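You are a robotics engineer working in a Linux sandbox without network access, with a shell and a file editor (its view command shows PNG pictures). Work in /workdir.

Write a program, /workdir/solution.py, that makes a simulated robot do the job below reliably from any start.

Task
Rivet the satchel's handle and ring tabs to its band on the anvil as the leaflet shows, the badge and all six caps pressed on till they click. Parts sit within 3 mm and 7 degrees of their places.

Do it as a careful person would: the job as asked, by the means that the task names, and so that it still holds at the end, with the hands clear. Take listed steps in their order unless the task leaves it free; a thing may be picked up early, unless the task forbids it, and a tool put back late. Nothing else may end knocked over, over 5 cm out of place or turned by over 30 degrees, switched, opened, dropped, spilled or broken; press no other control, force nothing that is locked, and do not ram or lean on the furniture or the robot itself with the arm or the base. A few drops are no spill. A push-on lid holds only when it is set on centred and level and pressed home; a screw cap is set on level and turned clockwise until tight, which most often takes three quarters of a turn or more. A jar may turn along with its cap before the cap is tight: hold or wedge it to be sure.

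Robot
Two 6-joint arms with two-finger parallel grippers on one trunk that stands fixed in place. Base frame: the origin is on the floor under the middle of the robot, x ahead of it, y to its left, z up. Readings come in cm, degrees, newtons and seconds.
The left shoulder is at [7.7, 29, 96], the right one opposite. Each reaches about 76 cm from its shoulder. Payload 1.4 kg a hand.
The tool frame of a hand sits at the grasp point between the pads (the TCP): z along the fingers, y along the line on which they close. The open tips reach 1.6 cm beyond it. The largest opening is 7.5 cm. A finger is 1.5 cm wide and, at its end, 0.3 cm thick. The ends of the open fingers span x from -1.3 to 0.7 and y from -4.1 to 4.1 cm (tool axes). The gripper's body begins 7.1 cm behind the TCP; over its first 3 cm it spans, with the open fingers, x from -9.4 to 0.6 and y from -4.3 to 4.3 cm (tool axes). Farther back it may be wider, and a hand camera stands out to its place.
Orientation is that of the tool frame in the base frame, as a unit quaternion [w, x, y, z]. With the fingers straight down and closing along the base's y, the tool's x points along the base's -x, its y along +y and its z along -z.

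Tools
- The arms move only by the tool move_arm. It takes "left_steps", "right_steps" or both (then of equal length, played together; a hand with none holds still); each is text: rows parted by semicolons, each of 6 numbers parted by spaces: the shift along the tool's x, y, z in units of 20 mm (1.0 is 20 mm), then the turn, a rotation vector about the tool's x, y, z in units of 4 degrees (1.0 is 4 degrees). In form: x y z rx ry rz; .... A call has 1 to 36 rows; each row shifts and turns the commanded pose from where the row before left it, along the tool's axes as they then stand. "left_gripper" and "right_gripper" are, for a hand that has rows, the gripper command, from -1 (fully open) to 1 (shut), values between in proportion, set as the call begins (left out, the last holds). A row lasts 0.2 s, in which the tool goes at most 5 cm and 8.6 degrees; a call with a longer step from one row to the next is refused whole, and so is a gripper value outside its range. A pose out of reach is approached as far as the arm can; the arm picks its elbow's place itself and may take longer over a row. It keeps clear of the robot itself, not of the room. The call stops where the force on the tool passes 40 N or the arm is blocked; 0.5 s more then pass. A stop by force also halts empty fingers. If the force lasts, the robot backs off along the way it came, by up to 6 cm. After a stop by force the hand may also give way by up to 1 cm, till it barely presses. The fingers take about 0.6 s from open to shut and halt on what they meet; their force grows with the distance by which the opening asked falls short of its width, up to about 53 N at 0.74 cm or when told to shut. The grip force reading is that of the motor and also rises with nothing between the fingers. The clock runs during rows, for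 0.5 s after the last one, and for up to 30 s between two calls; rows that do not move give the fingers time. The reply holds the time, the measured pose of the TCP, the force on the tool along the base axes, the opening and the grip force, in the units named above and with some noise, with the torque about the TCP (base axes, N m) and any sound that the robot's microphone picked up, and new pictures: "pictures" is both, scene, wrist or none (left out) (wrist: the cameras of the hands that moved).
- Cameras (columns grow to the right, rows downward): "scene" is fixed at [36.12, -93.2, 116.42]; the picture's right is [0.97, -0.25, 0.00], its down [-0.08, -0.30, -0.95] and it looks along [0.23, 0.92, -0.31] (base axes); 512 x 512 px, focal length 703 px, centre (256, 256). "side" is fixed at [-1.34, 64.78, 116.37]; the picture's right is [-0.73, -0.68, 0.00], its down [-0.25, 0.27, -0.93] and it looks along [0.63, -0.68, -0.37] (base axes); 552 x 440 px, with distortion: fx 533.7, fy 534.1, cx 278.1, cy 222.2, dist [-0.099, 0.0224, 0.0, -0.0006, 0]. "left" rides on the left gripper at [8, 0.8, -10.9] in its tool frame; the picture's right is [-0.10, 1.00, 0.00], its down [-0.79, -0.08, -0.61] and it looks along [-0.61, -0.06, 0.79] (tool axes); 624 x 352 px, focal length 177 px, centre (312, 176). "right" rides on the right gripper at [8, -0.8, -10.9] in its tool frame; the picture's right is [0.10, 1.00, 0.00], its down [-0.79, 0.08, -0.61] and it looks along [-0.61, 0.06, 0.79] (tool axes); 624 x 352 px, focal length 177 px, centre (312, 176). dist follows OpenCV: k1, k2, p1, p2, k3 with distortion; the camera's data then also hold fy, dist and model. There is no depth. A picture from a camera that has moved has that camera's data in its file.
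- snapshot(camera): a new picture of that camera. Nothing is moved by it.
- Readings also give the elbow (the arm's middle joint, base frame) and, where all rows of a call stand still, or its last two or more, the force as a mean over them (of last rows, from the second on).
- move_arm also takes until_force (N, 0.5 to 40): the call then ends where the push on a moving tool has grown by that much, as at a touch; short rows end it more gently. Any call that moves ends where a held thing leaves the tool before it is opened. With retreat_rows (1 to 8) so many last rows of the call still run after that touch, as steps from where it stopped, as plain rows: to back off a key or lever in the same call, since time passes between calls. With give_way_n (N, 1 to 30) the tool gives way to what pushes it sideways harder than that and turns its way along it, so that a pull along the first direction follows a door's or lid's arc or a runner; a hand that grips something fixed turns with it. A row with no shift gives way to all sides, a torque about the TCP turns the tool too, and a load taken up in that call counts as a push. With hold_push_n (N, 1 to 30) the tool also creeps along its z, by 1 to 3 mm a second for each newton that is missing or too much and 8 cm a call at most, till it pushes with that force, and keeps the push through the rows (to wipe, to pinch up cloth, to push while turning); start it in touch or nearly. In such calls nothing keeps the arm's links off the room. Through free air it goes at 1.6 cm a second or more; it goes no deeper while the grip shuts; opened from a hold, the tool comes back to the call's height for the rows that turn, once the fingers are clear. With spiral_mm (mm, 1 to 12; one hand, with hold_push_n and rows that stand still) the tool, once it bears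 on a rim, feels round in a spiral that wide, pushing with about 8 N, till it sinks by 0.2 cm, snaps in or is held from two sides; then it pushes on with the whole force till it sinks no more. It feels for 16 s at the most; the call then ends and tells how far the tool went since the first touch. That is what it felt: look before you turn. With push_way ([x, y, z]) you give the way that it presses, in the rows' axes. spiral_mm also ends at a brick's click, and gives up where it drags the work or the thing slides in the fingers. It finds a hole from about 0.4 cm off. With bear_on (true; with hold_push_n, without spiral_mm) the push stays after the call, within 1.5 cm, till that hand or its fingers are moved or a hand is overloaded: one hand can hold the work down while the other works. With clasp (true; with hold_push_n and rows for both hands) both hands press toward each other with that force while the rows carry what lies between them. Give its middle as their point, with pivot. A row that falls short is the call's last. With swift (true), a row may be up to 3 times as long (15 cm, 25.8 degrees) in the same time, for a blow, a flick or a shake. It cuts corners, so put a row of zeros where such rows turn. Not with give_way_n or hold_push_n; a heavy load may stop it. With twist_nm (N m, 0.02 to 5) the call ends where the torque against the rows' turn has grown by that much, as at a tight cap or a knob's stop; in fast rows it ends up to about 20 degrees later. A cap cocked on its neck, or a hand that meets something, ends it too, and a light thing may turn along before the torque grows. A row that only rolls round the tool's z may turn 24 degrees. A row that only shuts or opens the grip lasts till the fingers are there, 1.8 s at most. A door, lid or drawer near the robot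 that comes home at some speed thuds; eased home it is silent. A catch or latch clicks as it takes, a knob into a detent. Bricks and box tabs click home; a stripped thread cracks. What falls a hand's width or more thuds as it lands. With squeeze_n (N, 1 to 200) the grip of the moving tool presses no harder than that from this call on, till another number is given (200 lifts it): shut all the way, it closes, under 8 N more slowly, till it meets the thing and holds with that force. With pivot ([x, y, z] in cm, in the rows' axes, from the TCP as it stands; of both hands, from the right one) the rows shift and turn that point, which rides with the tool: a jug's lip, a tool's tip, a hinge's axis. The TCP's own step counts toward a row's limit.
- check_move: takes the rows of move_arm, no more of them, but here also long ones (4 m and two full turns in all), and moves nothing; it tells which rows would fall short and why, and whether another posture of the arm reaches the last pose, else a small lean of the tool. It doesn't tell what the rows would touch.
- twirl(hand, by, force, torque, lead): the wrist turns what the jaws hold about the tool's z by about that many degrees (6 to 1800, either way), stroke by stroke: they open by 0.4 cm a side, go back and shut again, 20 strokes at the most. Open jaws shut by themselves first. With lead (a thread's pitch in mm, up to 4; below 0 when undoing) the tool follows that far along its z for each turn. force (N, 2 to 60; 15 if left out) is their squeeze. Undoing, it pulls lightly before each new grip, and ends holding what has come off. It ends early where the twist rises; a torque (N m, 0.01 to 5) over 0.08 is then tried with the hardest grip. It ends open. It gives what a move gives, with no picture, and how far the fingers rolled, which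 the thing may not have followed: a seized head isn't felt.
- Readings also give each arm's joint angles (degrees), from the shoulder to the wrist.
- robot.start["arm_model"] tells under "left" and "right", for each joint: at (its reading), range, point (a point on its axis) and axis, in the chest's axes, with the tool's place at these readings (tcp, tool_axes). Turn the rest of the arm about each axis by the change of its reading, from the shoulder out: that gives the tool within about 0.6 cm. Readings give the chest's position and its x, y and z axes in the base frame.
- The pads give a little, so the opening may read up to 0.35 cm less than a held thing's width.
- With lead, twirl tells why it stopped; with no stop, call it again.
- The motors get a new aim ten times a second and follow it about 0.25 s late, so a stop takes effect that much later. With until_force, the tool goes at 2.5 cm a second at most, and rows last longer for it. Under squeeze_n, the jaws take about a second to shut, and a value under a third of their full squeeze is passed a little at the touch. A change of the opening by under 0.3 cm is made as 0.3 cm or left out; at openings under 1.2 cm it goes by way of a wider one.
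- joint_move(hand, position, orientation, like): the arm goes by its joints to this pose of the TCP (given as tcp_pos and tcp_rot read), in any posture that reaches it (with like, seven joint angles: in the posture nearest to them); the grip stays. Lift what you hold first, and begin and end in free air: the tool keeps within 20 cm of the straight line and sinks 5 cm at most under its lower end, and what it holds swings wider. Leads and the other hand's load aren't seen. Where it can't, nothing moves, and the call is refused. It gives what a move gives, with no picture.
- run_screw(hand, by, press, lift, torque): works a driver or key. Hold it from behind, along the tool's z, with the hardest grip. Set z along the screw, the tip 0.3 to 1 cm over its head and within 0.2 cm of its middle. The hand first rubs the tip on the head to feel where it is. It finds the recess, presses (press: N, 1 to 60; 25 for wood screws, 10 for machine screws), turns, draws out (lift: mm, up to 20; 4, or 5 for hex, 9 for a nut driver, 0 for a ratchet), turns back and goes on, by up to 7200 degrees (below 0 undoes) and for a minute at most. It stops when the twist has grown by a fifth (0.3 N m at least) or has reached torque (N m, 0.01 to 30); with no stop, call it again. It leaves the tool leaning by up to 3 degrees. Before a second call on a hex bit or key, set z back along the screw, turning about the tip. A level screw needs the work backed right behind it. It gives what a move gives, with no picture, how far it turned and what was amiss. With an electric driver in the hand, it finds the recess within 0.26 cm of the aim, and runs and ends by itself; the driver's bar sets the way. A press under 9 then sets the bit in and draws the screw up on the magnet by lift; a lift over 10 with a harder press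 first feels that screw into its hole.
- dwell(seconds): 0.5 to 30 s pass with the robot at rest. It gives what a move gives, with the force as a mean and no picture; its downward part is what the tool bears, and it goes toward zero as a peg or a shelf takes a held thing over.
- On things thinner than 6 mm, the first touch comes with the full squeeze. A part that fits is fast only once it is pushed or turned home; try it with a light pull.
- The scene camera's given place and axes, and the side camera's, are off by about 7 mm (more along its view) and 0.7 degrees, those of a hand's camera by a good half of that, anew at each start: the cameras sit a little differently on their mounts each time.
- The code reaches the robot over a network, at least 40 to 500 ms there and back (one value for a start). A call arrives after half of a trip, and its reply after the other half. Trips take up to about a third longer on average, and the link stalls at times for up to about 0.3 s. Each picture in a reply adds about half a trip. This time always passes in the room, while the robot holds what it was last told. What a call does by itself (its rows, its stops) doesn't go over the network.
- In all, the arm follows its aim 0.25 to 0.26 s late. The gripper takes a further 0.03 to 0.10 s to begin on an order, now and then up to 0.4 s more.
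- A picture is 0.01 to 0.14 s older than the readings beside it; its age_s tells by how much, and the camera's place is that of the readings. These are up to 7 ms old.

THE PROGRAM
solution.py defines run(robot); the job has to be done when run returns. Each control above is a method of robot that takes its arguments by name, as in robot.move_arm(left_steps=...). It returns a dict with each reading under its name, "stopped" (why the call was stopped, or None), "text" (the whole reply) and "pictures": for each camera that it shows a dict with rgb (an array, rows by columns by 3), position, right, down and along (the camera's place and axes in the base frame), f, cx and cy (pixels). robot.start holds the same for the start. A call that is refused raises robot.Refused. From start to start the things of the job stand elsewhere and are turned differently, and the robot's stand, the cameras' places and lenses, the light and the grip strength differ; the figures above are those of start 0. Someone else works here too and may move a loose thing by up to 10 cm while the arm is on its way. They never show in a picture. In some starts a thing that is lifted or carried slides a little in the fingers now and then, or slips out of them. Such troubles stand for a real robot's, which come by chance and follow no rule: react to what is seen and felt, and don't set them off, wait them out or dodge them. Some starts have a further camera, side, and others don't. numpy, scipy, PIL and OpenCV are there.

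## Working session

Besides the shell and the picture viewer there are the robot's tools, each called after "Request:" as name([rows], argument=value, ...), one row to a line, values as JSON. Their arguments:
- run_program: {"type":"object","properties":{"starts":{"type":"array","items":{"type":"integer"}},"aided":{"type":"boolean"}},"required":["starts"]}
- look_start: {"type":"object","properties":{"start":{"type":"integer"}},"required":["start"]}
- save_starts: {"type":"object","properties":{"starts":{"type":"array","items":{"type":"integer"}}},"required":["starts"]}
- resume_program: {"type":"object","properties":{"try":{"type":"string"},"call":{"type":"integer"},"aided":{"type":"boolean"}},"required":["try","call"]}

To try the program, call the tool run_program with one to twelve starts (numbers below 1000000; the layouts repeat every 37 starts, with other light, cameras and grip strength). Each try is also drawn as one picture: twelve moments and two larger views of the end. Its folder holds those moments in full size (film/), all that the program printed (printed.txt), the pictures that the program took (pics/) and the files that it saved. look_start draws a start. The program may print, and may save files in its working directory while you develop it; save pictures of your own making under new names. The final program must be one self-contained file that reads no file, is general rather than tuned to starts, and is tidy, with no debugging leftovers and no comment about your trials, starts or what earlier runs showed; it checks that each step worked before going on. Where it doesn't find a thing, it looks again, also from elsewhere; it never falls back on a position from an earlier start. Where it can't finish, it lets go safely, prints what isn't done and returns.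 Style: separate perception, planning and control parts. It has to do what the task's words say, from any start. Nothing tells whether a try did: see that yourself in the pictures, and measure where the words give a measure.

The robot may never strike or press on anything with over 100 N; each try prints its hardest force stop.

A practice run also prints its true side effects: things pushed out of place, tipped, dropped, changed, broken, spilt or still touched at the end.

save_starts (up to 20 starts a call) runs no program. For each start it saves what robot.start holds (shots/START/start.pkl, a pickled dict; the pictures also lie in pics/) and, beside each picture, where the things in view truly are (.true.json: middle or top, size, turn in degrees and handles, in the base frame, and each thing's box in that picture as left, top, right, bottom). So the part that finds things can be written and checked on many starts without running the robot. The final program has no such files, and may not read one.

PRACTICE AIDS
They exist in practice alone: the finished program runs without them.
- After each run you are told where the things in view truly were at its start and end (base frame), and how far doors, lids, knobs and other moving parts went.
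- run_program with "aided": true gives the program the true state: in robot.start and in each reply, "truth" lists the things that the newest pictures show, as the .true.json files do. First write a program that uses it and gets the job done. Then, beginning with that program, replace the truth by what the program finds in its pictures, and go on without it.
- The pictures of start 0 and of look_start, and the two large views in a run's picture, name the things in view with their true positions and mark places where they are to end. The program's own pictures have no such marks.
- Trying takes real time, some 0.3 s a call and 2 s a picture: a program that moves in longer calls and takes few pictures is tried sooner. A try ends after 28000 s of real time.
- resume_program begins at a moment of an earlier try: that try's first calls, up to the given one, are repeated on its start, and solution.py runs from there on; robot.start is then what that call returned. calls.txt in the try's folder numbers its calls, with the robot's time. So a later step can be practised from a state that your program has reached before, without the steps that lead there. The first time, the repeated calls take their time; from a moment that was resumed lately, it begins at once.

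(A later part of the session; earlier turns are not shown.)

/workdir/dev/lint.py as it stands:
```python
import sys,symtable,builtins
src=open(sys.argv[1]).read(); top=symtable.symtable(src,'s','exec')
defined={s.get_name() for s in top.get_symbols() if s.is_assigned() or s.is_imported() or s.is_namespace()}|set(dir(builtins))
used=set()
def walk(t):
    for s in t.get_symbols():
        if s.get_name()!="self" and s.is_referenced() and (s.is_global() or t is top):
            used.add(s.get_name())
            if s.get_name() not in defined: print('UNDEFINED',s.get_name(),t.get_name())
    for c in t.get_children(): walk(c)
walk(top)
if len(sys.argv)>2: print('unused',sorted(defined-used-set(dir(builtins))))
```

```bash
cd /workdir && for s in 119 123 136; do echo "=== $s"; grep -v "cand \|in hand\|gleam\|ends \|^rivets \[\]" runs/049_start$s/dev.txt | grep -B7 -A5 "TROUBLE.*\(should be\|no room\)" | grep -v "^STOCK\|^ANVIL" | cut -c1-190; done
```

```text
=== 119
   levelled [-0.04 -0.07  0.24] T-est [ 0.67 -0.34 -1.  ] t0/0
   dab [-0.01 -0.03 -0.22] seen [-0.02 -0.02 -0.22  0.08  0.22  0.06] h 76.47 [0.5 0.4 4.1]
  DABS post left 1
PLAN post at -7.5 cm from  post [39.5  3.5 74.8]->[41.6  7.  76.4] right cost 3.8 tilt 45->45 az -0->75 at [0.4 0.  1.2]
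  gold 0.90 T [40.4, 3.0, 75.6] y4 t0
 seen [-0.06  0.   -0.01 -0.    0.    0.  ] [0.85, 0.81, 0.85, 0.81] T [40.4, 3.0, 75.6] y4 t0
  belies 26 0.81
TROUBLE there is no room for the fingers at the post call 389
 RESULT post at 12.1 cm from  q 0.85 [ 0.    0.09 -0.09  0.87  1.4   0.  ] T [42.6, 26.1, 77.2] y-138 t0 call 397
 RESULT post at 9.6 cm from t q 0.90 [-0.    0.07 -0.05  1.29 -1.97 -0.  ] T [42.5, 23.6, 77.2] y26 t0 call 397
 RESULT post at 7.5 cm from t q 0.84 [ 0.01  0.06 -0.07 -0.38  0.14  0.  ] T [42.6, 21.5, 77.2] y-92 t0 call 397
STEP DONE the post at 12.1 cm from the anvil's middle call 397 real 1291
PLAN post at -7.5 cm from  post [39.8  3.5 74.6]->[41.6  7.  76.4] right cost 14.4 tilt 45->45 az -0->75 at [0.4 0.  1.2]
  gold 0.89 T [40.4, 3.0, 75.6] y4 t0
 seen [-0.04  0.01  0.04  0.    0.   -0.  ] [0.78, 0.78, 0.56, 0.81] T [40.4, 3.0, 75.6] y4 t0
  belies 26 0.73
 at grasp err [ 0.34 -0.08  0.58 -0.3  -1.17 -0.43] [-3.36 -2.21  7.95]
TROUBLE a post is not where it should be call 406
rivets ['post [39.5  3.5 74.8] t0 0.87']
 RESULT post at 12.1 cm from  q 0.85 [ 0.04  0.08 -0.1   0.01  0.06  0.  ] T [42.6, 26.1, 77.2] y-138 t0 call 422
 RESULT post at 9.6 cm from t q 0.97 [ 0.02  0.04 -0.07  0.22 -1.88  0.  ] T [42.5, 23.6, 77.2] y26 t0 call 422
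--
  SNAPHELD cap True 29 tilt 21 r 44 w 1.12 [-0.02 -0.02 -0.08 -0.15  0.03 -0.12]
  belies 0 0.00
STEP DONE the cap at -9.6 cm from the anvil's middle call 847 real 3063
PLAN cap at -12.1 cm from  cap [25.1  9.4 74. ]->[41.7  2.4 77.6] left cost 0.9 tilt 5->5 az -60->75 at [ 0.1 -0.2  0.2]
  gold 0.00 T [23.0, 3.7, 74.5] y-157 t0
 seen [0. 0. 0. 0. 0. 0.] [0.0, 0.0, 0.0, 0.0] T [23.0, 3.7, 74.5] y-157 t0
  belies 20 0.00
TROUBLE a cap is not where it should be call 849
rivets ['cap [22.   3.9 74. ] t0 0.97']
EXAMINED cap [22.   3.9 74. ] t0 0.97 -> cap [21.9  4.  74. ] t0 0.97 3 T [23.0, 3.7, 74.5] y-157 t0 call 864
PLAN cap at -12.1 cm from  cap [21.9  4.  74. ]->[41.7  2.4 77.6] left cost 3.1 tilt 10->10 az -30->75 at [ 0.1 -0.   0.2]
=== 123
RELAY cap [45.2  3.4 75.1]->[39.   5.1 74.6] left cost 18.2 tilt 45->45 az -2->39 at [-0.   0.2  0.1] tilt 90 -> 90
  gold 0.94 T [45.5, 3.1, 75.3] y-31 t0
 seen [ 0.03  0.02 -0.05 -0.    0.    1.57] [0.79, 0.79, 0.83, 0.83] T [45.5, 3.1, 75.3] y-31 t0
  belies 24 0.83
 at grasp err [-0.05  0.07  0.92  0.81 -0.66 -0.08] [-6.65  2.77  8.66]
TROUBLE a cap is not where it should be call 251
rivets ['cap [45.2  3.3 75.3] t90 0.88']
EXAMINED cap [45.2  3.3 75.3] t90 0.88 -> cap [45.3  3.2 75.3] t90 0.79 3 T [45.5, 3.1, 75.3] y-31 t0 call 266
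RELAY cap [45.3  3.2 75.3]->[39.   5.1 74.2] left cost 10.8 tilt 51->27 az 5->75 at [-0.1  0.   0.1] tilt 90 -> 12
--
   dab [ 0.06 -0.07  0.  ] seen [ 0.08 -0.06  0.    0.18 -0.5  -0.04] h 76.76 [-0.8 -0.4  3.6]
   dab [-0.04 -0.11 -0.19] seen [-0.03 -0.11 -0.19  0.08 -0.15  0.05] h 76.57 [-0.   0.1  3.1]
  DABS post right 5
PLAN post at -7.5 cm from  post [45.2 -2.7 74.8]->[47.   1.6 76.4] left cost 9.8 tilt 45->45 az -0->30 at [0.4 0.  1.5]
  gold 0.83 T [45.8, -2.8, 75.6] y20 t0
 seen [-0.03  0.12  0.05 -0.   -0.   -0.  ] [0.81, 0.79, 0.81, 0.69] T [45.8, -2.8, 75.6] y20 t0
  belies 27 0.81
TROUBLE there is no room for the fingers at the post call 607
 RESULT post at 12.1 cm from  q 0.78 [-0.04  0.04 -0.02 -0.72  1.59  0.  ] T [47.5, 21.1, 77.2] y131 t0 call 616
 RESULT post at 9.6 cm from t q 0.78 [-0.03  0.05 -0.01 -0.23  0.28  0.  ] T [47.5, 18.6, 77.2] y75 t0 call 616
 RESULT post at 7.5 cm from t q 0.84 [ 0.04  0.08 -0.01 -2.48 -1.04  0.  ] T [47.5, 16.5, 77.2] y62 t0 call 616
STEP DONE the post at 12.1 cm from the anvil's middle call 616 real 1869
PLAN post at -7.5 cm from  post [45.5 -2.7 74.7]->[47.   1.6 76.4] left cost 49.3 tilt 45->45 az -0->30 at [0.4 0.  1.5]
--
   press 29 [-0.03 -0.04 -0.11] [ 0.27 -0.31  3.94] ['heard: snap']
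  SNAP badge True 29
  belies 405 0.97
STEP DONE the badge at 0.0 cm from the anvil's middle call 751 real 2290
PLAN ring tab at 12.1 cm f ring tab [36.5 14.1 74. ]->[47.  21.2 77.1] left cost 1.0 tilt 5->5 az -93->90 at [1.9 0.  0.5]
 seen [ 0.01  0.03 -0.   -0.    0.   -0.  ] [0.02, 0.01, 0.03, 0.04] T [39.2, 22.5, 75.5] y-59 t0
  belies 92 0.01
TROUBLE a ring tab is not where it should be call 754
PLAN ring tab at 12.1 cm f ring tab [38.3 23.1 74. ]->[47.  21.2 77.1] left cost 1.0 tilt 5->5 az -59->90 at [1.9 0.  0.5]
 seen [ 0.03  0.07 -0.   -0.   -0.   -0.08] [0.95] T [39.2, 22.5, 75.5] y-59 t0
  belies 95 0.95
=== 136
rivets ['post [64.9 -2.6 74. ] t0 0.81']
PLAN post at -7.5 cm from  post [64.9 -2.6 74. ]->[52.4 -8.5 76.4] right cost 4.1 tilt 45->45 az 45->75 at [0.3 0.3 1.2]
  gold 0.00 T [63.0, 2.8, 77.2] y103 t0
 seen [0. 0. 0. 0. 0. 0.] [0.0, 0.0, 0.0, 0.0] T [63.0, 2.8, 77.2] y103 t0
  belies 26 0.00
TROUBLE a post is not where it should be call 345
rivets ['post [ 70.4 -27.3  74.5] t106 0.49', 'post [ 69.  -24.6  74.5] t105 0.45']
EXAMINED post [ 70.4 -27.3  74.5] t106 0.49 -> post [ 70.1 -27.4  74. ] t0 0.00 3 T [68.9, -10.2, 74.8] y141 t0 call 360
rivets ['post [ 69.  -24.6  74.5] t105 0.45']
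EXAMINED post [ 69.  -24.6  74.5] t105 0.45 -> cap [ 69.7 -24.3  74. ] t0 0.00 3 T [57.3, -27.0, 74.5] y-143 t0 call 366
rivets ['post [ 65.5 -11.1  74. ] t0 0.47']
--
STEP DONE the post at 12.1 cm from the anvil's middle call 485 real 1733
PLAN post at -7.5 cm from  post [ 65.5 -11.1  74. ]->[52.4 -8.5 76.4] right cost 10.0 tilt 40->40 az -15->15 at [ 0.3 -0.1  1.2]
  gold 0.49 T [68.9, -10.2, 74.8] y141 t0
 seen [0. 0. 0. 0. 0. 0.] [0.0, 0.0, 0.0, 0.0] T [68.9, -10.2, 74.8] y141 t0
  belies 2 0.25
 at grasp err [-0.   -0.08  0.05  0.09  0.02 -0.26] [ 1.41  0.56 -0.23]
 shut w 0.00 of 0.36 []
TROUBLE a post is not where it should be call 500
rivets ['post [ 68.7 -11.1  74. ] t0 0.79', 'cap [65.4  4.9 77.1] t90 0.47']
EXAMINED post [ 68.7 -11.1  74. ] t0 0.79 -> post [ 68.9 -11.1  74. ] t0 0.87 3 T [68.9, -10.2, 74.8] y141 t0 call 514
 RESULT post at 12.1 cm from  q 0.94 [ 0.1  -0.02 -0.06 -0.01 -0.65 -0.  ] T [66.2, 6.0, 77.2] y57 t0 call 522
```

```bash
cd /workdir && wc -l src/*.py && cat mk.sh && cat dev/harness.py && cat dev/dbg.py
```

```text
   177 src/10_geometry.py
   349 src/20_camera.py
   196 src/21_shapes.py
    74 src/22_parts.py
   373 src/23_find.py
    18 src/24_scene.py
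    82 src/25_scene.py
   142 src/26_survey.py
   363 src/30_plan.py
   195 src/40_arm.py
   339 src/50_hands.py
   350 src/60_job.py
  2658 total
#!/bin/sh
cd /workdir; cat src/*.py dev/harness.py dev/dbg.py "$@" > solution.py; python3 -m py_compile solution.py
python3 dev/lint.py solution.py

# ---- dev harness ----
import pickle as _pk, os as _os, time as _time, traceback as _tb, glob as _glob
np.set_printoptions(precision=2,suppress=True,linewidth=200)
LIMIT=1100
class Recorder:
    def __init__(s, robot, n0=0):
        s.r = robot; s.start = robot.start; s.Refused = robot.Refused; s.n=n0
    def __getattr__(s, name):
        if name.startswith('__'): raise AttributeError(name)
        f = getattr(s.r, name)
        def call(**k):
            s.n+=1
            if s.n==LIMIT: raise RuntimeError('call limit')
            o = f(**k)
            with open('log.txt','a') as g: _b.print('##',s.n,name,{a:b for a,b in k.items() if 'steps' not in a},'\n'+o['text'],file=g)
            for l in o['text'].split('\n'):
                if l.startswith('heard'): print('    HEARD',l,'call',s.n)
            return o
        return call
def _shapes(): return {k:v for k,v in globals().items() if isinstance(v,Shape) and k.isupper()}
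class _P(_pk.Pickler):
    def persistent_id(s,o):
        if isinstance(o,Shape):
            for k,v in _shapes().items():
                if v is o: return ('shape',k)
        if isinstance(o,type) and globals().get(o.__name__) is o and o.__module__==Eye.__module__: return ('class',o.__name__)
        if isinstance(o,Recorder): return ('robot',)
        if isinstance(o,np.ndarray) and o.shape[:2]==(352,624):
            if o.dtype!=np.uint8: return ('none',)
            return ('png',id(o),cv2.imencode('.png',o)[1].tobytes())
        if isinstance(o,np.ndarray) and o.size>300000: return ('none',)
def dump(obj,f): _P(open(f,'wb')).dump(obj)
def load(f,robot=None):
    class U(_pk.Unpickler):
        def persistent_load(s,p):
            if p[0] in('shape','class'): return globals()[p[1]]
            if p[0]=='png': return cv2.imdecode(np.frombuffer(p[2],np.uint8),-1)
            return robot if p[0]=='robot' else None
    return U(open(f,'rb')).load()

def resume(robot,f):
    robot=Recorder(robot); S=load('/workdir/runs/'+f,robot); robot.n=S['n']; return robot,S
def reaching(arm,place,tilt,roll=0): return pointing(place,heading(np.asarray(place)-arm.kinematics.base),tilt)@pose(turn=roll*Z)
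def tips(F,x=0.0,h=0.0): return F@pose((-x,0,-(FINGER_END-h)))
def said(a): return [l for l in a.reply['text'].split('\n') if not l.startswith(('left','right','chest','time','stops so')) or 'reach' in l]
import builtins as _b
def dprint(*a,**k):
    with open('dev.txt','a') as f: _b.print(*a,file=f,**k)

def keep(view,hands):
    VV[:]=[view]; _os.makedirs('v',exist_ok=True)
    dump(dict(v=view,sc=hands.scene,held=hands.held,truth=hands.arm.reply.get('truth')),'v/%04d.pkl'%hands.arm.robot.n)
cv2.setNumThreads(1)
print=dprint; VV=[]
T0=_time.time()
_TN={'post':'rivet post','cap':'rivet cap','strip':'stiffening strip','band':'leather band','handle':'leather handle','ring tab':'ring tab','badge':'oval badge'}
def _truth(a,b,near):
    L=[t for t in a.reply.get('truth',[]) if t['name']==_TN[b.shape.name]]
    return min(L,key=lambda t:norm(np.array(t['centre'])-near)) if L else None
def TR(a,b):
    P=b.pose if b.holder is None else a.fingers@b.pose; t=_truth(a,b,P[:3,3])
    return t and 'T %s y%d t%d'%(t['centre'],t['yaw'],t['tilt'])
def terr(a,b,v):
    P=outer_frame(v,b); m=apply(P,b.shape.middle); t=_truth(a,b,m)
    return t and 'T-est %s t%d/%d'%(np.array(t['centre'])-m,t['tilt'],tilt_of(P))
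def describe(p): return '%s %s t%d %.2f'%(p[1].shape.name,p[1].place.round(1),tilt_of(p[1].pose),p[0])
def plan_text(b,t):
    G=t.start@t.grasp.fingers; E=t.goal@t.grasp.fingers
    return '%s %s->%s %s cost %.1f tilt %.0f->%.0f az %.0f->%.0f at %s'%(b.shape.name,b.place.round(1),t.goal[:3,3].round(1),t.eye.hand,t.cost,angle_between(G[:3,2],-Z),angle_between(E[:3,2],-Z),wrap(heading(G[:3,1])-90),wrap(heading(E[:3,1])-90),t.grasp.point_in_part.round(1))
def stock(job):
    print('STOCK',*['%s(%.1f,%.1f,%.1f%s)'%(b.shape.name,*b.place,' t%d'%tilt_of(b.pose) if tilt_of(b.pose)>5 else '') for b in job.scene.loose])
```

```bash
cd /workdir && cat src/60_job.py
```

```text
# =============================================================================================
# The job
# =============================================================================================

POST_TIP = POST_LENGTH - DIMPLE_DEPTH  # above the anvil's top

# How far a part sinks unforced when it has found its place, and how much of that proves it.
SINKINGS = {POST: (DIMPLE_DEPTH, 0.11), BADGE: (0.16, 0.07), CAP: (0.4, 0.25)}


class Unreachable(Trouble):
    """No hand gets at a part."""


class Hopeless(Exception):
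    """The job cannot be finished."""


class Job:
    """Fills the slots in the leaflet's order, and checks each step before the next."""

    PATIENCE, TIME_LIMIT = 14, 8000  # tries and recoveries for one step; seconds for them all

    def __init__(self, robot):
        self.hands = Hands(robot)
        self.snaps = 0  # how many had been heard when the last step was done
        self.steps = leaflet_steps()
        self.slots = [slot for step in self.steps for slot in step]
        self.scene = self.planner = None

    # ---- Knowing where the parts are

    def survey(self):
        views = self.hands.tour()
        self.scene = self.hands.scene = read_scene(views)
        self.planner = self.hands.planner = Planner(self.scene, [arm.eye for arm in self.hands.arms.values()])
        for place in self.planner.sweep_places():
            views += self.hands.look_round(self.planner.lookout(place), 2)
        self.scene.hints = []
        self.take_stock(views)
        recalibrate(self.scene, views)
        dump(dict(sc=self.scene, V=views), 'survey.pkl'); stock(self)  #D
        self.search(self.scene.anvil.place)

    def take_stock(self, views):
        """Looks in the views for all the missing parts, and closely at the doubtful ones."""
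        plan = Plan(views, self.scene.bench, [self.scene.anvil, *self.scene.placed])
        find_missing_parts(self.scene, plan)
        for _ in range(3):
            find_missing_rivets(self.scene, plan)
            if not self.scene.doubtful():
                break
            for body in self.scene.doubtful():
                self.examine(body)

    def search(self, place):
        """Looks for the missing parts, first round a place and then farther off, until all are found."""
        scene = self.scene
        places = [place, *sorted(self.planner.sweep_places(), key=lambda other: norm(other - place))]
        views, visited = [], []
        while places and len(visited) < 12 and not scene.complete():
            hints = [hint for hint in scene.hints if all(norm((hint - spot)[:2]) > 4 for spot in visited)]
            visited.append(hints[0] if hints else places.pop(0))
            views += self.hands.look_round(self.planner.lookout(visited[-1]), 3)
            if views:
                self.take_stock(views)
        if not scene.complete():
            self.take_stock(views + self.hands.tour())
        for body in sorted(scene.ghosts, key=scene.ghosts.get, reverse=True):
            if scene.ghosts[body] > 0.4 and scene.missing(body.shape):
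                scene.loose.append(body)
        scene.hints, scene.ghosts = [], {}
        stock(self)  #D

    def examine(self, body):
        """Looks closely at a loose post or cap, to be sure what it is and how it lies; tells whether it is there."""
        blockers, supports = self.scene.standing(body), self.scene.supports()
        views = self.hands.look_round(body.middle, 3, [body])
        score, found = reidentify(body, views, blockers, supports) if views else (min(body.certainty, 1), body)
        if score > 0.4 and found.shape is CAP and 35 < tilt_of(found.pose) < 140 and all(
                bore_shows(view, found) < 0.4 for view in views):
            views += self.hands.look_round(found.middle, 1, [body], found.pose[:3, 2])
            score, found = reidentify(found, views, blockers, supports)
        print('EXAMINED', describe((min(body.certainty, 9), body)), '->', describe((score, found)), len(views), TR(self.hands.arm, found), 'call', self.hands.arm.robot.n)  #D
        self.scene.forget(body)
        score *= not doubles(found, blockers)
        if score > 0.7:
            self.scene.loose.append(found)
        else:
            self.scene.ghosts.update({body: 0, found: score})
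        return score > 0.7

    # ---- Moving the parts

    def relay(self, body, transfers):
        """Moves a part to another place on the table."""
        transfer = self.hands.first_possible(transfers)
        if transfer is None:
            raise Unreachable("no hand gets at a %s" % body.shape.name)
        print('RELAY', plan_text(body, transfer), 'tilt %.0f -> %.0f' % (tilt_of(body.pose), tilt_of(transfer.goal)))  #D
        self.hands.pick(body, transfer)
        self.release_slot(body)
        self.deposit()

    def deposit(self):
        """Sets the held part down at its goal on the table, and sees how it has come to rest."""
        body = self.hands.held
        self.hands.carry()
        self.hands.set_down()
        if body.shape in ROUND and not self.examine(body):
            self.search(body.place)

    def put_away(self):
        """Lays the held part aside."""
        hands, transfer = self.hands, self.hands.transfer
        hands.check_grip()
        self.release_slot(hands.held)
        options = self.planner.returns(hands.held, transfer.start, [transfer.grasp])
        transfer.goal = transfer.start
        hands.transfer = hands.first_possible(option for option in options if option.eye is transfer.eye) or transfer
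        self.deposit()

    def release_slot(self, body):
        """Counts a part as loose."""
        self.scene.forget(body)
        self.scene.loose.append(body)
        body.sunk = -np.inf
        for slot in self.slots:
            if slot.part is body:
                slot.part, slot.done = None, False

    def shift(self, body, attempt=0):
        """Stands a fallen part up, or moves an upright one to where it gets to its slots more easily."""
        goals = [goal for slot in self.slots if slot.shape is body.shape and not slot.done for goal in slot.goals(self.scene)]
        fallen = tilt_of(body.pose) > 35
        self.relay(body, self.planner.rightings(body, 5 + 8 * attempt) if fallen else self.planner.stopovers(body, goals))

    def free(self, body, attempt):
        """Shifts a part or, if no hand gets at it, the nearest other one that may be in the way."""
        gaps = {other: norm(apply(other.pose, other.shape.edges) - body.place).min()
                for other in self.scene.loose if other.shape in (*ROUND, *TALL) and other is not body}
        for each in [body, *sorted((other for other in gaps if gaps[other] < 7), key=gaps.get)]:
            with contextlib.suppress(Unreachable):
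                return self.shift(each, attempt)
        raise Trouble("no hand gets at a %s" % body.shape.name)

    def make_way(self):
        """Moves the tabs and caps that would be hard to get at later, as far as that can be done now."""
        finished = [Body(slot.shape, slot.goals(self.scene)[0]) for slot in self.slots if slot.shape in (BAND, *TALL)]
        passed = []
        for _ in range(24):
            body = next((body for body in self.scene.loose if body.shape in (TAB, CAP) and body not in passed), None)
            if body is None:
                return
            passed.append(body)
            if self.planner.needs_moving(body, finished):
                with contextlib.suppress(Unreachable):
                    self.shift(body)

    def take_for(self, slot):
        """Takes up the part that suits the slot best, after moving it about if need be."""
        goals = slot.goals(self.scene)
        for attempt in range(7):
            parts = [slot.part] if slot.part else [body for body in self.scene.loose if body.shape is slot.shape]
            upright = [body for body in parts if tilt_of(body.pose) <= 35]
            if not parts:
                self.search(self.scene.anvil.place)
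                if all(body.shape is not slot.shape for body in self.scene.loose):
                    break
            elif not upright:
                self.free(parts[0], attempt)
            else:
                costs = self.planner.prospects([body.pose for body in upright], goals, grasps_of(slot.shape))
                upright = [upright[k] for k in np.argsort(costs)[:3]]
                options = heapq.merge(*(self.planner.deliveries(body, goals) for body in upright), key=lambda t: t.cost)
                transfer = self.hands.first_possible(options)
                cost = transfer.cost - transfer.crowding if transfer else np.inf
                if cost > (30 if slot.shape is BADGE else 9):
                    stopover = next(self.planner.stopovers(upright[0], goals), None)
                    if transfer is None or attempt < 2 and stopover and stopover.cost + 4 < cost:
                        self.free(upright[0], attempt)
                        continue
                body = next(body for body in upright if body.pose is transfer.start)
                print('PLAN', str(slot)[4:25], plan_text(body, transfer))  #D
                self.hands.pick(body, transfer)
                return self.release_slot(body)
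        raise Trouble("no %s can be taken up" % slot.shape.name)

    def fit(self, slot):
        """Puts the held part in its slot and lets it go."""
        hands, body, anvil = self.hands, self.hands.held, self.scene.anvil.pose

        def above(height):
            return lambda: shifted(slot.home(self.scene, hands.transfer.goal), height * Z)

        hands.carry(-2.5 * anvil[:3, 1] * (slot.shape in (STRIP, BAND)))
        if slot.shape in SINKINGS:
            depth, enough = SINKINGS[slot.shape]
            hands.insert(above(depth), depth, enough)
            if slot.shape is CAP:
                hands.press_held()
        else:
            hands.thread(above(POST_TIP - slot.height), slot.ends)
            hands.arm.reach(hands.carrying(above({STRIP: 0.6, BAND: 0.4}.get(slot.shape, 0.1))()))
        hands.let_go()
        self.scene.loose.remove(body)
        self.scene.placed.append(body)
        slot.part, body.sunk = body, POST_HEAD if body.shape is POST else -np.inf

    # ---- Checking

    def look_at(self, slots):
        """Near views of the parts of neighbouring slots, or of both ends of a long one."""
        middle = np.mean([slot.along for slot in slots])
        places = [(middle, 3)] if slots[0].shape.radius < 5 else [(-9.6, 2), (9.6, 2)]
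        views = [view for along, count in places for view in self.hands.look_round(
            self.scene.on_anvil(along, slots[0].height + 0.5)[:3, 3], count, [slot.part for slot in slots])]
        if not views:
            raise Trouble("%s cannot be looked at" % slots[0])
        return views

    def inspect(self, slots, views):
        """Returns those of the slots whose parts do not sit well."""
        homes = [slot.home(self.scene, slot.part.pose) for slot in slots]
        for slot, home in zip(slots, homes):
            slot.part.pose = home
        askew, lost = [], []
        for slot, home in zip(slots, homes):
            there = measure(slot.part, home, views, self.scene.bodies())
            print(' RESULT', str(slot)[4:25], 'q %.2f' % slot.part.match, twist_between(home, slot.part.pose), TR(self.hands.arm, slot.part), 'call', self.hands.arm.robot.n)  #D
            if not there:
                lost.append(slot.part)
            elif sits_well(slot.part, home, slot.ends):
                measure_level(slot.part, home, views, self.scene.bodies())
            else:
                askew.append(slot)
        if lost:
            raise Astray(lost, homes[0][:3, 3])
        return askew

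    def posts_stand(self, slot, views):
        """Whether all the posts show through the holes of this slot's part."""
        posts = [anchor.part for anchor in slot.anchors]
        for post in posts:
            measure_level(post, post.pose, views, self.scene.bodies())
        print(' POSTS', [gleams(post, views) for post in posts])  #D
        return all(gleams(post, views) for post in posts)

    def band_stays(self):
        """Whether the band, with all that is on it, is still on the anvil."""
        slot = next(slot for slot in self.slots if slot.shape is BAND)
        view = Watch(self.scene).add(self.hands.arm.view())
        return not belies(view, slot.part, self.scene.bodies(), 40) or measure(
            Body(BAND, slot.part.pose), slot.part.pose, self.look_at([slot]), self.scene.bodies(slot.part))

    # ---- The steps

    def fill_slots(self, slots):
        for slot in slots:
            self.take_for(slot)
            self.fit(slot)

    def check(self, slots):
        """Tells whether the parts of a step are right; mends those that are not."""
        first = slots[0]
        if first.proud and self.hands.snaps > self.snaps:
            return True
        views = self.look_at(slots)
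        askew = self.inspect(slots, views)
        if first.shape is STRIP and (askew or not self.posts_stand(first, views)):
            self.relay(first.part, self.planner.returns(first.part, first.part.pose, grasps_of(STRIP)))
            raise Trouble("the strip does not go over the posts")
        self.fill_slots(askew)
        return not askew and (not first.proud or self.hands.press_home(first.part))

    def try_step(self, slots):
        if slots is self.steps[0] or slots[0].shape in (STRIP, HANDLE):
            self.make_way()
        self.fill_slots([slot for slot in slots if slot.part is None])
        if self.check(slots):
            if slots[0].proud and not self.band_stays():
                for slot in self.slots:
                    slot.done = False
                raise Hopeless("the band has come off the anvil")
            self.snaps = self.hands.snaps
            for slot in slots:
                slot.done = True
                if slot.proud:
                    slot.part.pose = shifted(slot.home(self.scene, slot.part.pose), -slot.proud * Z)
            print('STEP DONE', slots[0], 'call', self.hands.arm.robot.n, 'real %.0f' % (_time.time() - T0))  #D

    def recover(self, trouble):
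        """Frees the hand, finds what has gone astray, and has bare posts checked again."""
        print('TROUBLE', trouble, 'call', self.hands.arm.robot.n)  #D
        self.planner.mishaps.append(self.hands.arm.fingers)
        self.hands.arm.lift(3)
        if isinstance(trouble, Astray):
            for body in trouble.bodies:
                self.release_slot(body)
                self.scene.forget(body)
        if self.hands.held:
            self.put_away()
        if not any(slot.shape is STRIP and slot.part for slot in self.slots):
            for slot in self.slots:
                slot.done = False
        if isinstance(trouble, Astray):
            self.search(trouble.place)

    def work(self):
        self.survey()
        trouble, setbacks = None, collections.Counter()
        while not all(slot.done for slot in self.slots):
            step = next(step for step in self.steps if not all(slot.done for slot in step))
            try:
                if trouble:
                    self.recover(trouble)
                else:
                    self.try_step(step)
                trouble = None
            except Trouble as new:
                trouble = new
            setbacks[step[0]] += not step[0].done
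            if not step[0].done and (setbacks[step[0]] > self.PATIENCE or self.hands.arm.reply["time_s"] > self.TIME_LIMIT):
                raise Hopeless(trouble or "%s does not stay in its place" % step[0])

    def leave(self):
        """Lets go of what is held and takes the hands away."""
        for _ in range(3):
            with contextlib.suppress(Trouble):
                self.hands.arm.lift(3)
                if self.hands.held:
                    self.put_away()
                return self.hands.park()


def run(robot):
    robot = Recorder(robot)  #D
    job = Job(robot)
    try:
        job.work()
    except (Trouble, Hopeless) as trouble:
        print("Stopped: %s." % trouble)
    except Exception: print(_tb.format_exc())  #D
    dump(dict(job=job), 'end.pkl')  #D
    job.leave()
    for slot in job.slots:
        if not slot.done:
            print("Not done: %s." % slot)
```

```bash
cd /workdir && cat src/50_hands.py
```

```text
class Astray(Trouble):
    """Parts are not where, or not what, they were thought to be."""

    def __init__(self, bodies, place):
        super().__init__("a %s is not where it should be" % bodies[0].shape.name)
        self.bodies, self.place = bodies, place


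class Hands:
    """Takes parts up and sets them down, with the pictures guiding the arms."""

    SQUEEZE, FIRM_SQUEEZE, TOUCH = 30, 50, 3.6  # the forces of grips and of a dab, in N
    PRESSES = (20, 25, 29, 33, 36, 39)

    def __init__(self, robot):
        self.arms = {hand: Arm(robot, hand) for hand in ("right", "left")}
        self.arm = self.arms["left"]
        self.scene = self.planner = self.watch = None
        self.held = self.transfer = self.width = None
        self.first_hold = self.hold = None  # the held part's pose in the tool frame: at first, and since it last slid

    @property
    def snaps(self):
        return sum(arm.snaps for arm in self.arms.values())

    def headroom(self):
        """The height above which the way is free, and the corners of the hand and its load."""
        floor = TABLE + 10 if self.scene is None else self.scene.top() + 2
        load = [apply(self.held.pose, self.held.shape.corners)] if self.held else []
        return floor, np.vstack([gripper(LOOKING).corners, *load])

    def go(self, target, **options):
        self.arm.travel(target, *self.headroom(), **options)

    def park(self):
        self.go(station(self.arm.eye, *PARKED))

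    def use(self, eye):
        """Makes this eye's arm the working one, and takes the other out of its way."""
        if self.arm.eye is not eye:
            self.park()
        self.arm = self.arms[eye.hand]
        return self.arm

    def can_go(self, eye, *targets):
        return self.use(eye).can_travel(targets, *self.headroom())

    def first_possible(self, transfers):
        """The first of the transfers that the robot would let its arm make, or None."""
        refused = []
        for transfer in itertools.takewhile(lambda _: len(refused) < 40, itertools.islice(transfers, 400)):
            targets = np.array([transfer.start, transfer.goal]) @ transfer.grasp.fingers
            if all(eye is not transfer.eye or abs(targets - other)[:, :3, :3].max() > 0.2
                   or abs(targets - other).max() > 3 for eye, other in refused):
                if self.can_go(transfer.eye, *targets):
                    return transfer
                refused.append((transfer.eye, targets))
        return None

    def tour(self):
        """Views of the whole table from well above it."""
        views = []
        for arm in self.arms.values():
            self.use(arm.eye)
            for stop in TOUR:
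                self.go(station(arm.eye, *stop), rest=4, opening=7.5, look=True)
                views.append(arm.view())
        return views

    def see(self, trust=1.0):
        view = self.watch.add(self.arm.view())
        self.arm.drift = self.arm.drift + trust * (view.slack - self.arm.drift)
        keep(view, self)  #D
        return view

    def visit(self, target, unsure=(), **options):
        """Goes to the target and has a first look from there."""
        self.go(target, look=True, **options)
        self.watch = Watch(self.scene, unsure)
        return self.see()

    def look_round(self, place, count, unsure=(), along=0 * Z):
        """Up to so many near views of a place, from different sides, or else along a direction."""
        views, self.watch = [], Watch(self.scene, unsure)
        for _ in range(count):
            options = heapq.merge(*(self.planner.view_poses(arm.eye, place, views, along, 3 * (arm is not self.arm))
                                    for arm in self.arms.values()), key=lambda option: option[0])
            for _, eye, target in itertools.islice(options, 30):
                if self.can_go(eye, target):
                    self.go(target, opening=LOOKING, look=True)
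                    views.append(self.see())
                    break
        return views

    def pick(self, body, transfer):
        arm, grasp = self.use(transfer.eye), transfer.grasp
        body.pose = transfer.start

        def above(height):
            return shifted(body.pose @ grasp.fingers, height * Z)

        def gap():
            return clearance(gripper(round(grasp.opening, 1)), above(0), self.scene.standing(body))

        planned_gap = gap()
        views = [self.visit(above(3), [body], opening=grasp.opening)]
        refind(body, views, self.scene.bodies())
        if body.shape in ROUND: print('  gold %.2f' % gold_match(body, views), TR(arm, body))  #D
        print(' seen', twist_between(transfer.start, body.pose), body.fits, TR(arm, body))  #D
        if belies(views[0], body, self.scene.bodies(), 7 if body.shape.radius < 5 else -1):
            raise Astray([body], transfer.start[:3, 3])
        arm.reach(above(2), 1)
        arm.reach(above(1.2), 0.6, look=True)
        views.append(self.see())
        refine(body, views, self.scene.bodies(), (2, 1.5))
        if gap() < min(0.05, planned_gap - 0.08):
            raise Trouble("there is no room for the fingers at the %s" % body.shape.name)
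        arm.reach(above(0.5), 0.5)
        arm.reach(above(0), 0.4)
        miss = arm.settle(above(0), 0.12)
        print(' at grasp err', twist_between(above(0), arm.fingers), arm.force)  #D
        if miss > 0.5:
            raise Astray([body], body.place)
        self.shut_on(body, grasp)
        self.transfer = transfer
        arm.lift(2.5)
        self.check_grip()

    def shut_on(self, body, grasp):
        """Shuts the fingers on a part and finds how it sits between them."""
        arm = self.arm
        squeeze = self.FIRM_SQUEEZE if body.shape is HANDLE else self.SQUEEZE
        arm.grip(0, squeeze, look=True)
        if body.shape is POST and arm.opening > grasp.width + 0.3:  # on the head instead of the shaft
            print(' shut on head', arm.opening)  #D
            arm.grip(grasp.opening)
            arm.lift(0.7)
            arm.grip(0, squeeze, look=True)
        print(' shut w %.2f of %.2f' % (arm.opening, grasp.width), said(arm))  #D
        view, stood = self.see(), body.pose
        held = inverse(view.fingers) @ stood
        body.pose, body.holder = shifted(held, -apply(held, grasp.point_in_part)[1] * Y), arm.eye
        track_shutting(body, view, self.scene.bodies())
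        print('  in hand', twist_between(held, body.pose), 'w', self.arm.opening, terr(self.arm, body, view))  #D
        if not 0.75 * grasp.width - 0.1 < arm.opening < grasp.width + 0.3 or belies(view, body, self.scene.bodies(), 40):
            body.pose, body.holder = stood, None
            arm.grip(grasp.opening)
            raise Astray([body], body.place)
        if body in self.scene.loose:
            body.berth = stood
        self.held, self.first_hold, self.hold, self.width = body, body.pose, body.pose, arm.opening

    def check_grip(self):
        """Makes sure that the part is still between the fingers."""
        if self.arm.opening < 0.5 * self.width:
            body, self.held = self.held, None
            print('LOST', body.shape.name, self.arm.opening, self.arm.fingers[:3, 3], said(self.arm), TR(self.arm, body))  #D
            raise Astray([body], self.arm.fingers[:3, 3])

    def check_hold(self, view):
        """Finds how the part sits between the fingers now."""
        self.check_grip()
        body = self.held
        body.pose = self.hold
        track(body, view, self.scene.bodies(), self.first_hold)
        print('  in hand', body.fits, twist_between(self.hold, body.pose), 'w', self.arm.opening, terr(self.arm, body, view))  #D
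        if norm(apply(body.pose, body.shape.outermost) - apply(self.hold, body.shape.outermost)).max() > 0.15:
            self.hold = body.pose

    def carrying(self, goal):
        """The pose of the fingers that brings the held part to the goal."""
        body, transfer = self.held, self.transfer
        fingers = goal @ inverse(body.pose)
        if body.shape in ROUND:
            spin = turn_of(transfer.goal @ transfer.grasp.fingers @ inverse(fingers)) @ goal[:3, 2]
            fingers = goal @ pose(turn=spin * Z) @ inverse(body.pose)
        return fingers

    def carry(self, aside=0 * Z):
        """Brings the held part to well above its goal."""
        self.check_hold(self.visit(self.carrying(shifted(self.transfer.goal, 3 * Z + aside))))

    def come_down(self, goal, height):
        """Brings the held part down to this height over goal() in short steps, learning the arm's lag."""
        for step, extra in enumerate((1.0, 0.6, 0.3, 0.0)):
            self.arm.reach(self.carrying(shifted(goal(), (height + extra) * Z)), max(1 / (step + 1), 0.4), look=step == 2)
            if step == 2:
                self.check_hold(self.see())

    def dab(self, goal, gain, sink=0.0):
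        """Sets the held part down lightly at the goal, or as much lower as it may sink, and learns
        this share of the miss; tells whether the part came to rest there. A post or cap hides its
        place, so only the other parts are looked at."""
        arm, target, look = self.arm, self.carrying(goal), self.held.shape not in ROUND
        bearing = apply(goal, self.transfer.grasp.point_in_part * (self.held.shape.radius > 5))
        smooth = arm.touch(shifted(target, -sink * Z), bearing, self.TOUCH - 4.5 * sink, 0.3 + sink, look=look)
        self.check_grip()
        miss = twist_between(target, arm.fingers)
        arm.allow_for(gain * miss * smooth)
        if not smooth:
            print('   KICK', said(arm))  #D
            arm.lift(2.5)
            return False
        if look:
            self.watch = Watch(self.scene)
            self.check_hold(self.see(0.5))
        print('   dab', miss[:3], 'seen', twist_between(goal, (VV[-1] if look else arm).fingers @ self.held.pose), 'h %.2f' % self.height(), arm.force.round(1), *said(arm))  #D
        return norm(miss[:2]) < 0.6

    def seen_pose(self):
        """The pose of the held part in the latest picture."""
        return outer_frame(self.watch.views[-1], self.held)

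    def height(self):
        """How high the held part is by the joints' readings alone, which tell small changes best."""
        return apply(self.arm.eye.fingers(self.arm.joints), self.hold[:3, 3])[2]

    def count_level(self, level):
        """Counts the held part as slid along the line of sight until it is at this height; a picture
        tells least how far off it is."""
        fingers, body = self.arm.fingers, self.held
        rise = level - apply(fingers, body.place)[2]
        ray = unit(apply(fingers, body.place) - (fingers @ inverse(self.arm.eye.grip))[:3, 3])
        shift = ray * np.clip(rise, -0.6, 0.6) * ray[2] / (ray[2] ** 2 + 0.17)
        self.hold = body.pose = shifted(body.pose, (*shift[:2], rise) @ fingers[:3, :3])
        print('   levelled', shift, terr(self.arm, self.held, VV[-1]))  #D

    def feel_round(self, entry, sink, has_entered, first):
        """Dabs along a stretch of a spiral round entry(); tells whether the held part has entered."""
        for attempt in range(first, first + 8):
            offset = 0.035 * np.sqrt(attempt) * np.array([np.cos(2.4 * attempt), np.sin(2.4 * attempt), 0])
            if not self.dab(shifted(entry(), offset), max(0.25, 0.6 / (1 + 0.5 * (attempt - first))), sink):
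                break
            if has_entered():
                print('  DABS', self.held.shape.name, self.arm.hand, attempt + 1)  #D
                return True
        return False

    def thread(self, entry, ends):
        """Feels for the posts' tips at entry() until these ends of the held part are well over them."""
        def has_entered():
            errors = apply(self.arm.fingers @ self.held.pose, ends) - apply(entry(), ends)
            print('    ends', errors.ravel())  #D
            if ends.any() and norm(twist_between(self.first_hold, self.hold)[3:]) > 12:
                raise Trouble("the %s has turned between the fingers" % self.held.shape.name)
            return errors[:, 2].max() < -0.25

        for first in range(0, 32, 8):
            self.come_down(entry, 0.4)
            if self.feel_round(entry, 0.45, has_entered, first):
                return
        raise Trouble("the %s does not go over its posts" % self.held.shape.name)

    def insert(self, entry, depth, enough):
        """Feels for entry(), a hole of this depth, until the held part sinks by enough. If the hole
        is shallow, a dab beside it tells first how high the part stands when it has missed."""
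        def has_entered():
            misses.append(self.height())
            aside = norm((self.seen_pose() - entry())[:2, 3]) if self.held.shape is BADGE else 0
            return enough < np.median(misses[:-1]) - misses[-1] < 2 * depth and aside < 0.13

        place, shallow = entry()[:3, 3], depth < 0.3
        outward = unit((place - self.arm.kinematics.base) * [1, 1, 0])
        beside = 0.45 * shallow * outward * (1 if outward @ (self.scene.anvil.place - place) > 0.5 else -1)
        for first in range(0, 32, 8):
            self.come_down(lambda: shifted(entry(), beside), 0.4)
            if shallow:
                if not self.dab(shifted(entry(), beside), 0.6):
                    continue
                self.count_level(place[2])
            misses = [self.height() + place[2] - apply(self.arm.fingers, self.held.place)[2]]
            if self.feel_round(entry, depth + 0.05, has_entered, first):
                return
        raise Trouble("the %s does not go into its place" % self.held.shape.name)

    def press_held(self):
        """Presses the held part on where it stands, harder each time, until it snaps."""
        arm = self.arm
        target = arm.fingers
        for force in self.PRESSES:
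            snapped = arm.press(target, apply(target, self.held.place), force)
            moved = twist_between(target, arm.fingers)
            if snapped or arm.reply["stopped"] or norm(moved[:3]) > 0.5:
                break
        print('  SNAPHELD', self.held.shape.name, snapped, force, 'tilt %.0f' % angle_between(target[:3, 2], -Z), 'r %.0f' % norm((target[:3, 3] - arm.kinematics.base)[:2]), 'w', arm.opening, moved)  #D
        if not snapped and arm.opening > 0.5 * self.width:
            raise Trouble("the %s does not snap on" % self.held.shape.name)

    def let_go(self):
        arm, body = self.arm, self.held
        body.pose, body.holder, self.held = arm.fingers @ body.pose, None, None
        arm.reach(shifted(arm.fingers, 0.1 * Z), opening=self.width + 0.9, rest=3)
        arm.lift(3)

    def set_down(self):
        """Lets the held part go at its goal, where that needs no fitting."""
        body, goal = self.held, self.transfer.goal
        self.come_down(lambda: goal, 0.1)
        self.arm.settle(self.carrying(shifted(goal, 0.05 * Z)), 0.4, 0.06, 4)
        self.let_go()
        body.pose = levelled(body.pose, goal)

    def press_home(self, body):
        """Presses on a part with the fingertips, harder each time; tells whether it has snapped."""
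        push = self.first_possible(self.planner.transfers(body.pose, [body.pose], pushes_on(body.shape),
                                                          self.scene.standing(body)))
        if push is None:
            raise Trouble("no hand gets at the %s" % body.shape.name)
        arm = self.arm
        print('PUSH', plan_text(body, push), 'r %.0f' % norm((body.place - arm.kinematics.base)[:2]))  #D

        def above(height):
            return shifted(push.goal @ push.grasp.fingers, body.place - push.goal[:3, 3] + height * Z)

        self.visit(above(2.5), opening=0.35, squeeze_n=200)
        for step, height in enumerate((1.6, 1.1, 0.7)):
            arm.reach(above(height), 1 / (step + 1), look=step == 1)
            if step == 1:
                self.see()
        top = body.place + body.shape.corners[:, 2].max() * Z
        for _ in range(6):
            arm.touch(above(0), top, self.TOUCH)
            error = twist_between(above(0), arm.fingers)
            print('   on top', error[:3], arm.force, arm.opening)  #D
            if norm(error[:2]) < 0.15:
                break
            arm.allow_for(0.5 * error)
        if norm(error[:3]) > 0.45 or arm.opening > 0.8:
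            raise Trouble("the fingertips do not get onto the %s" % body.shape.name)
        target = shifted(above(0), error[:3])
        for force in self.PRESSES:
            snapped = arm.press(target, top, force)
            if snapped or arm.reply["stopped"] or norm(twist_between(target, arm.fingers)[:3]) > 0.35:
                break
        print('  SNAP', body.shape.name, snapped, force)  #D
        arm.lift(2.5)
        return snapped
```

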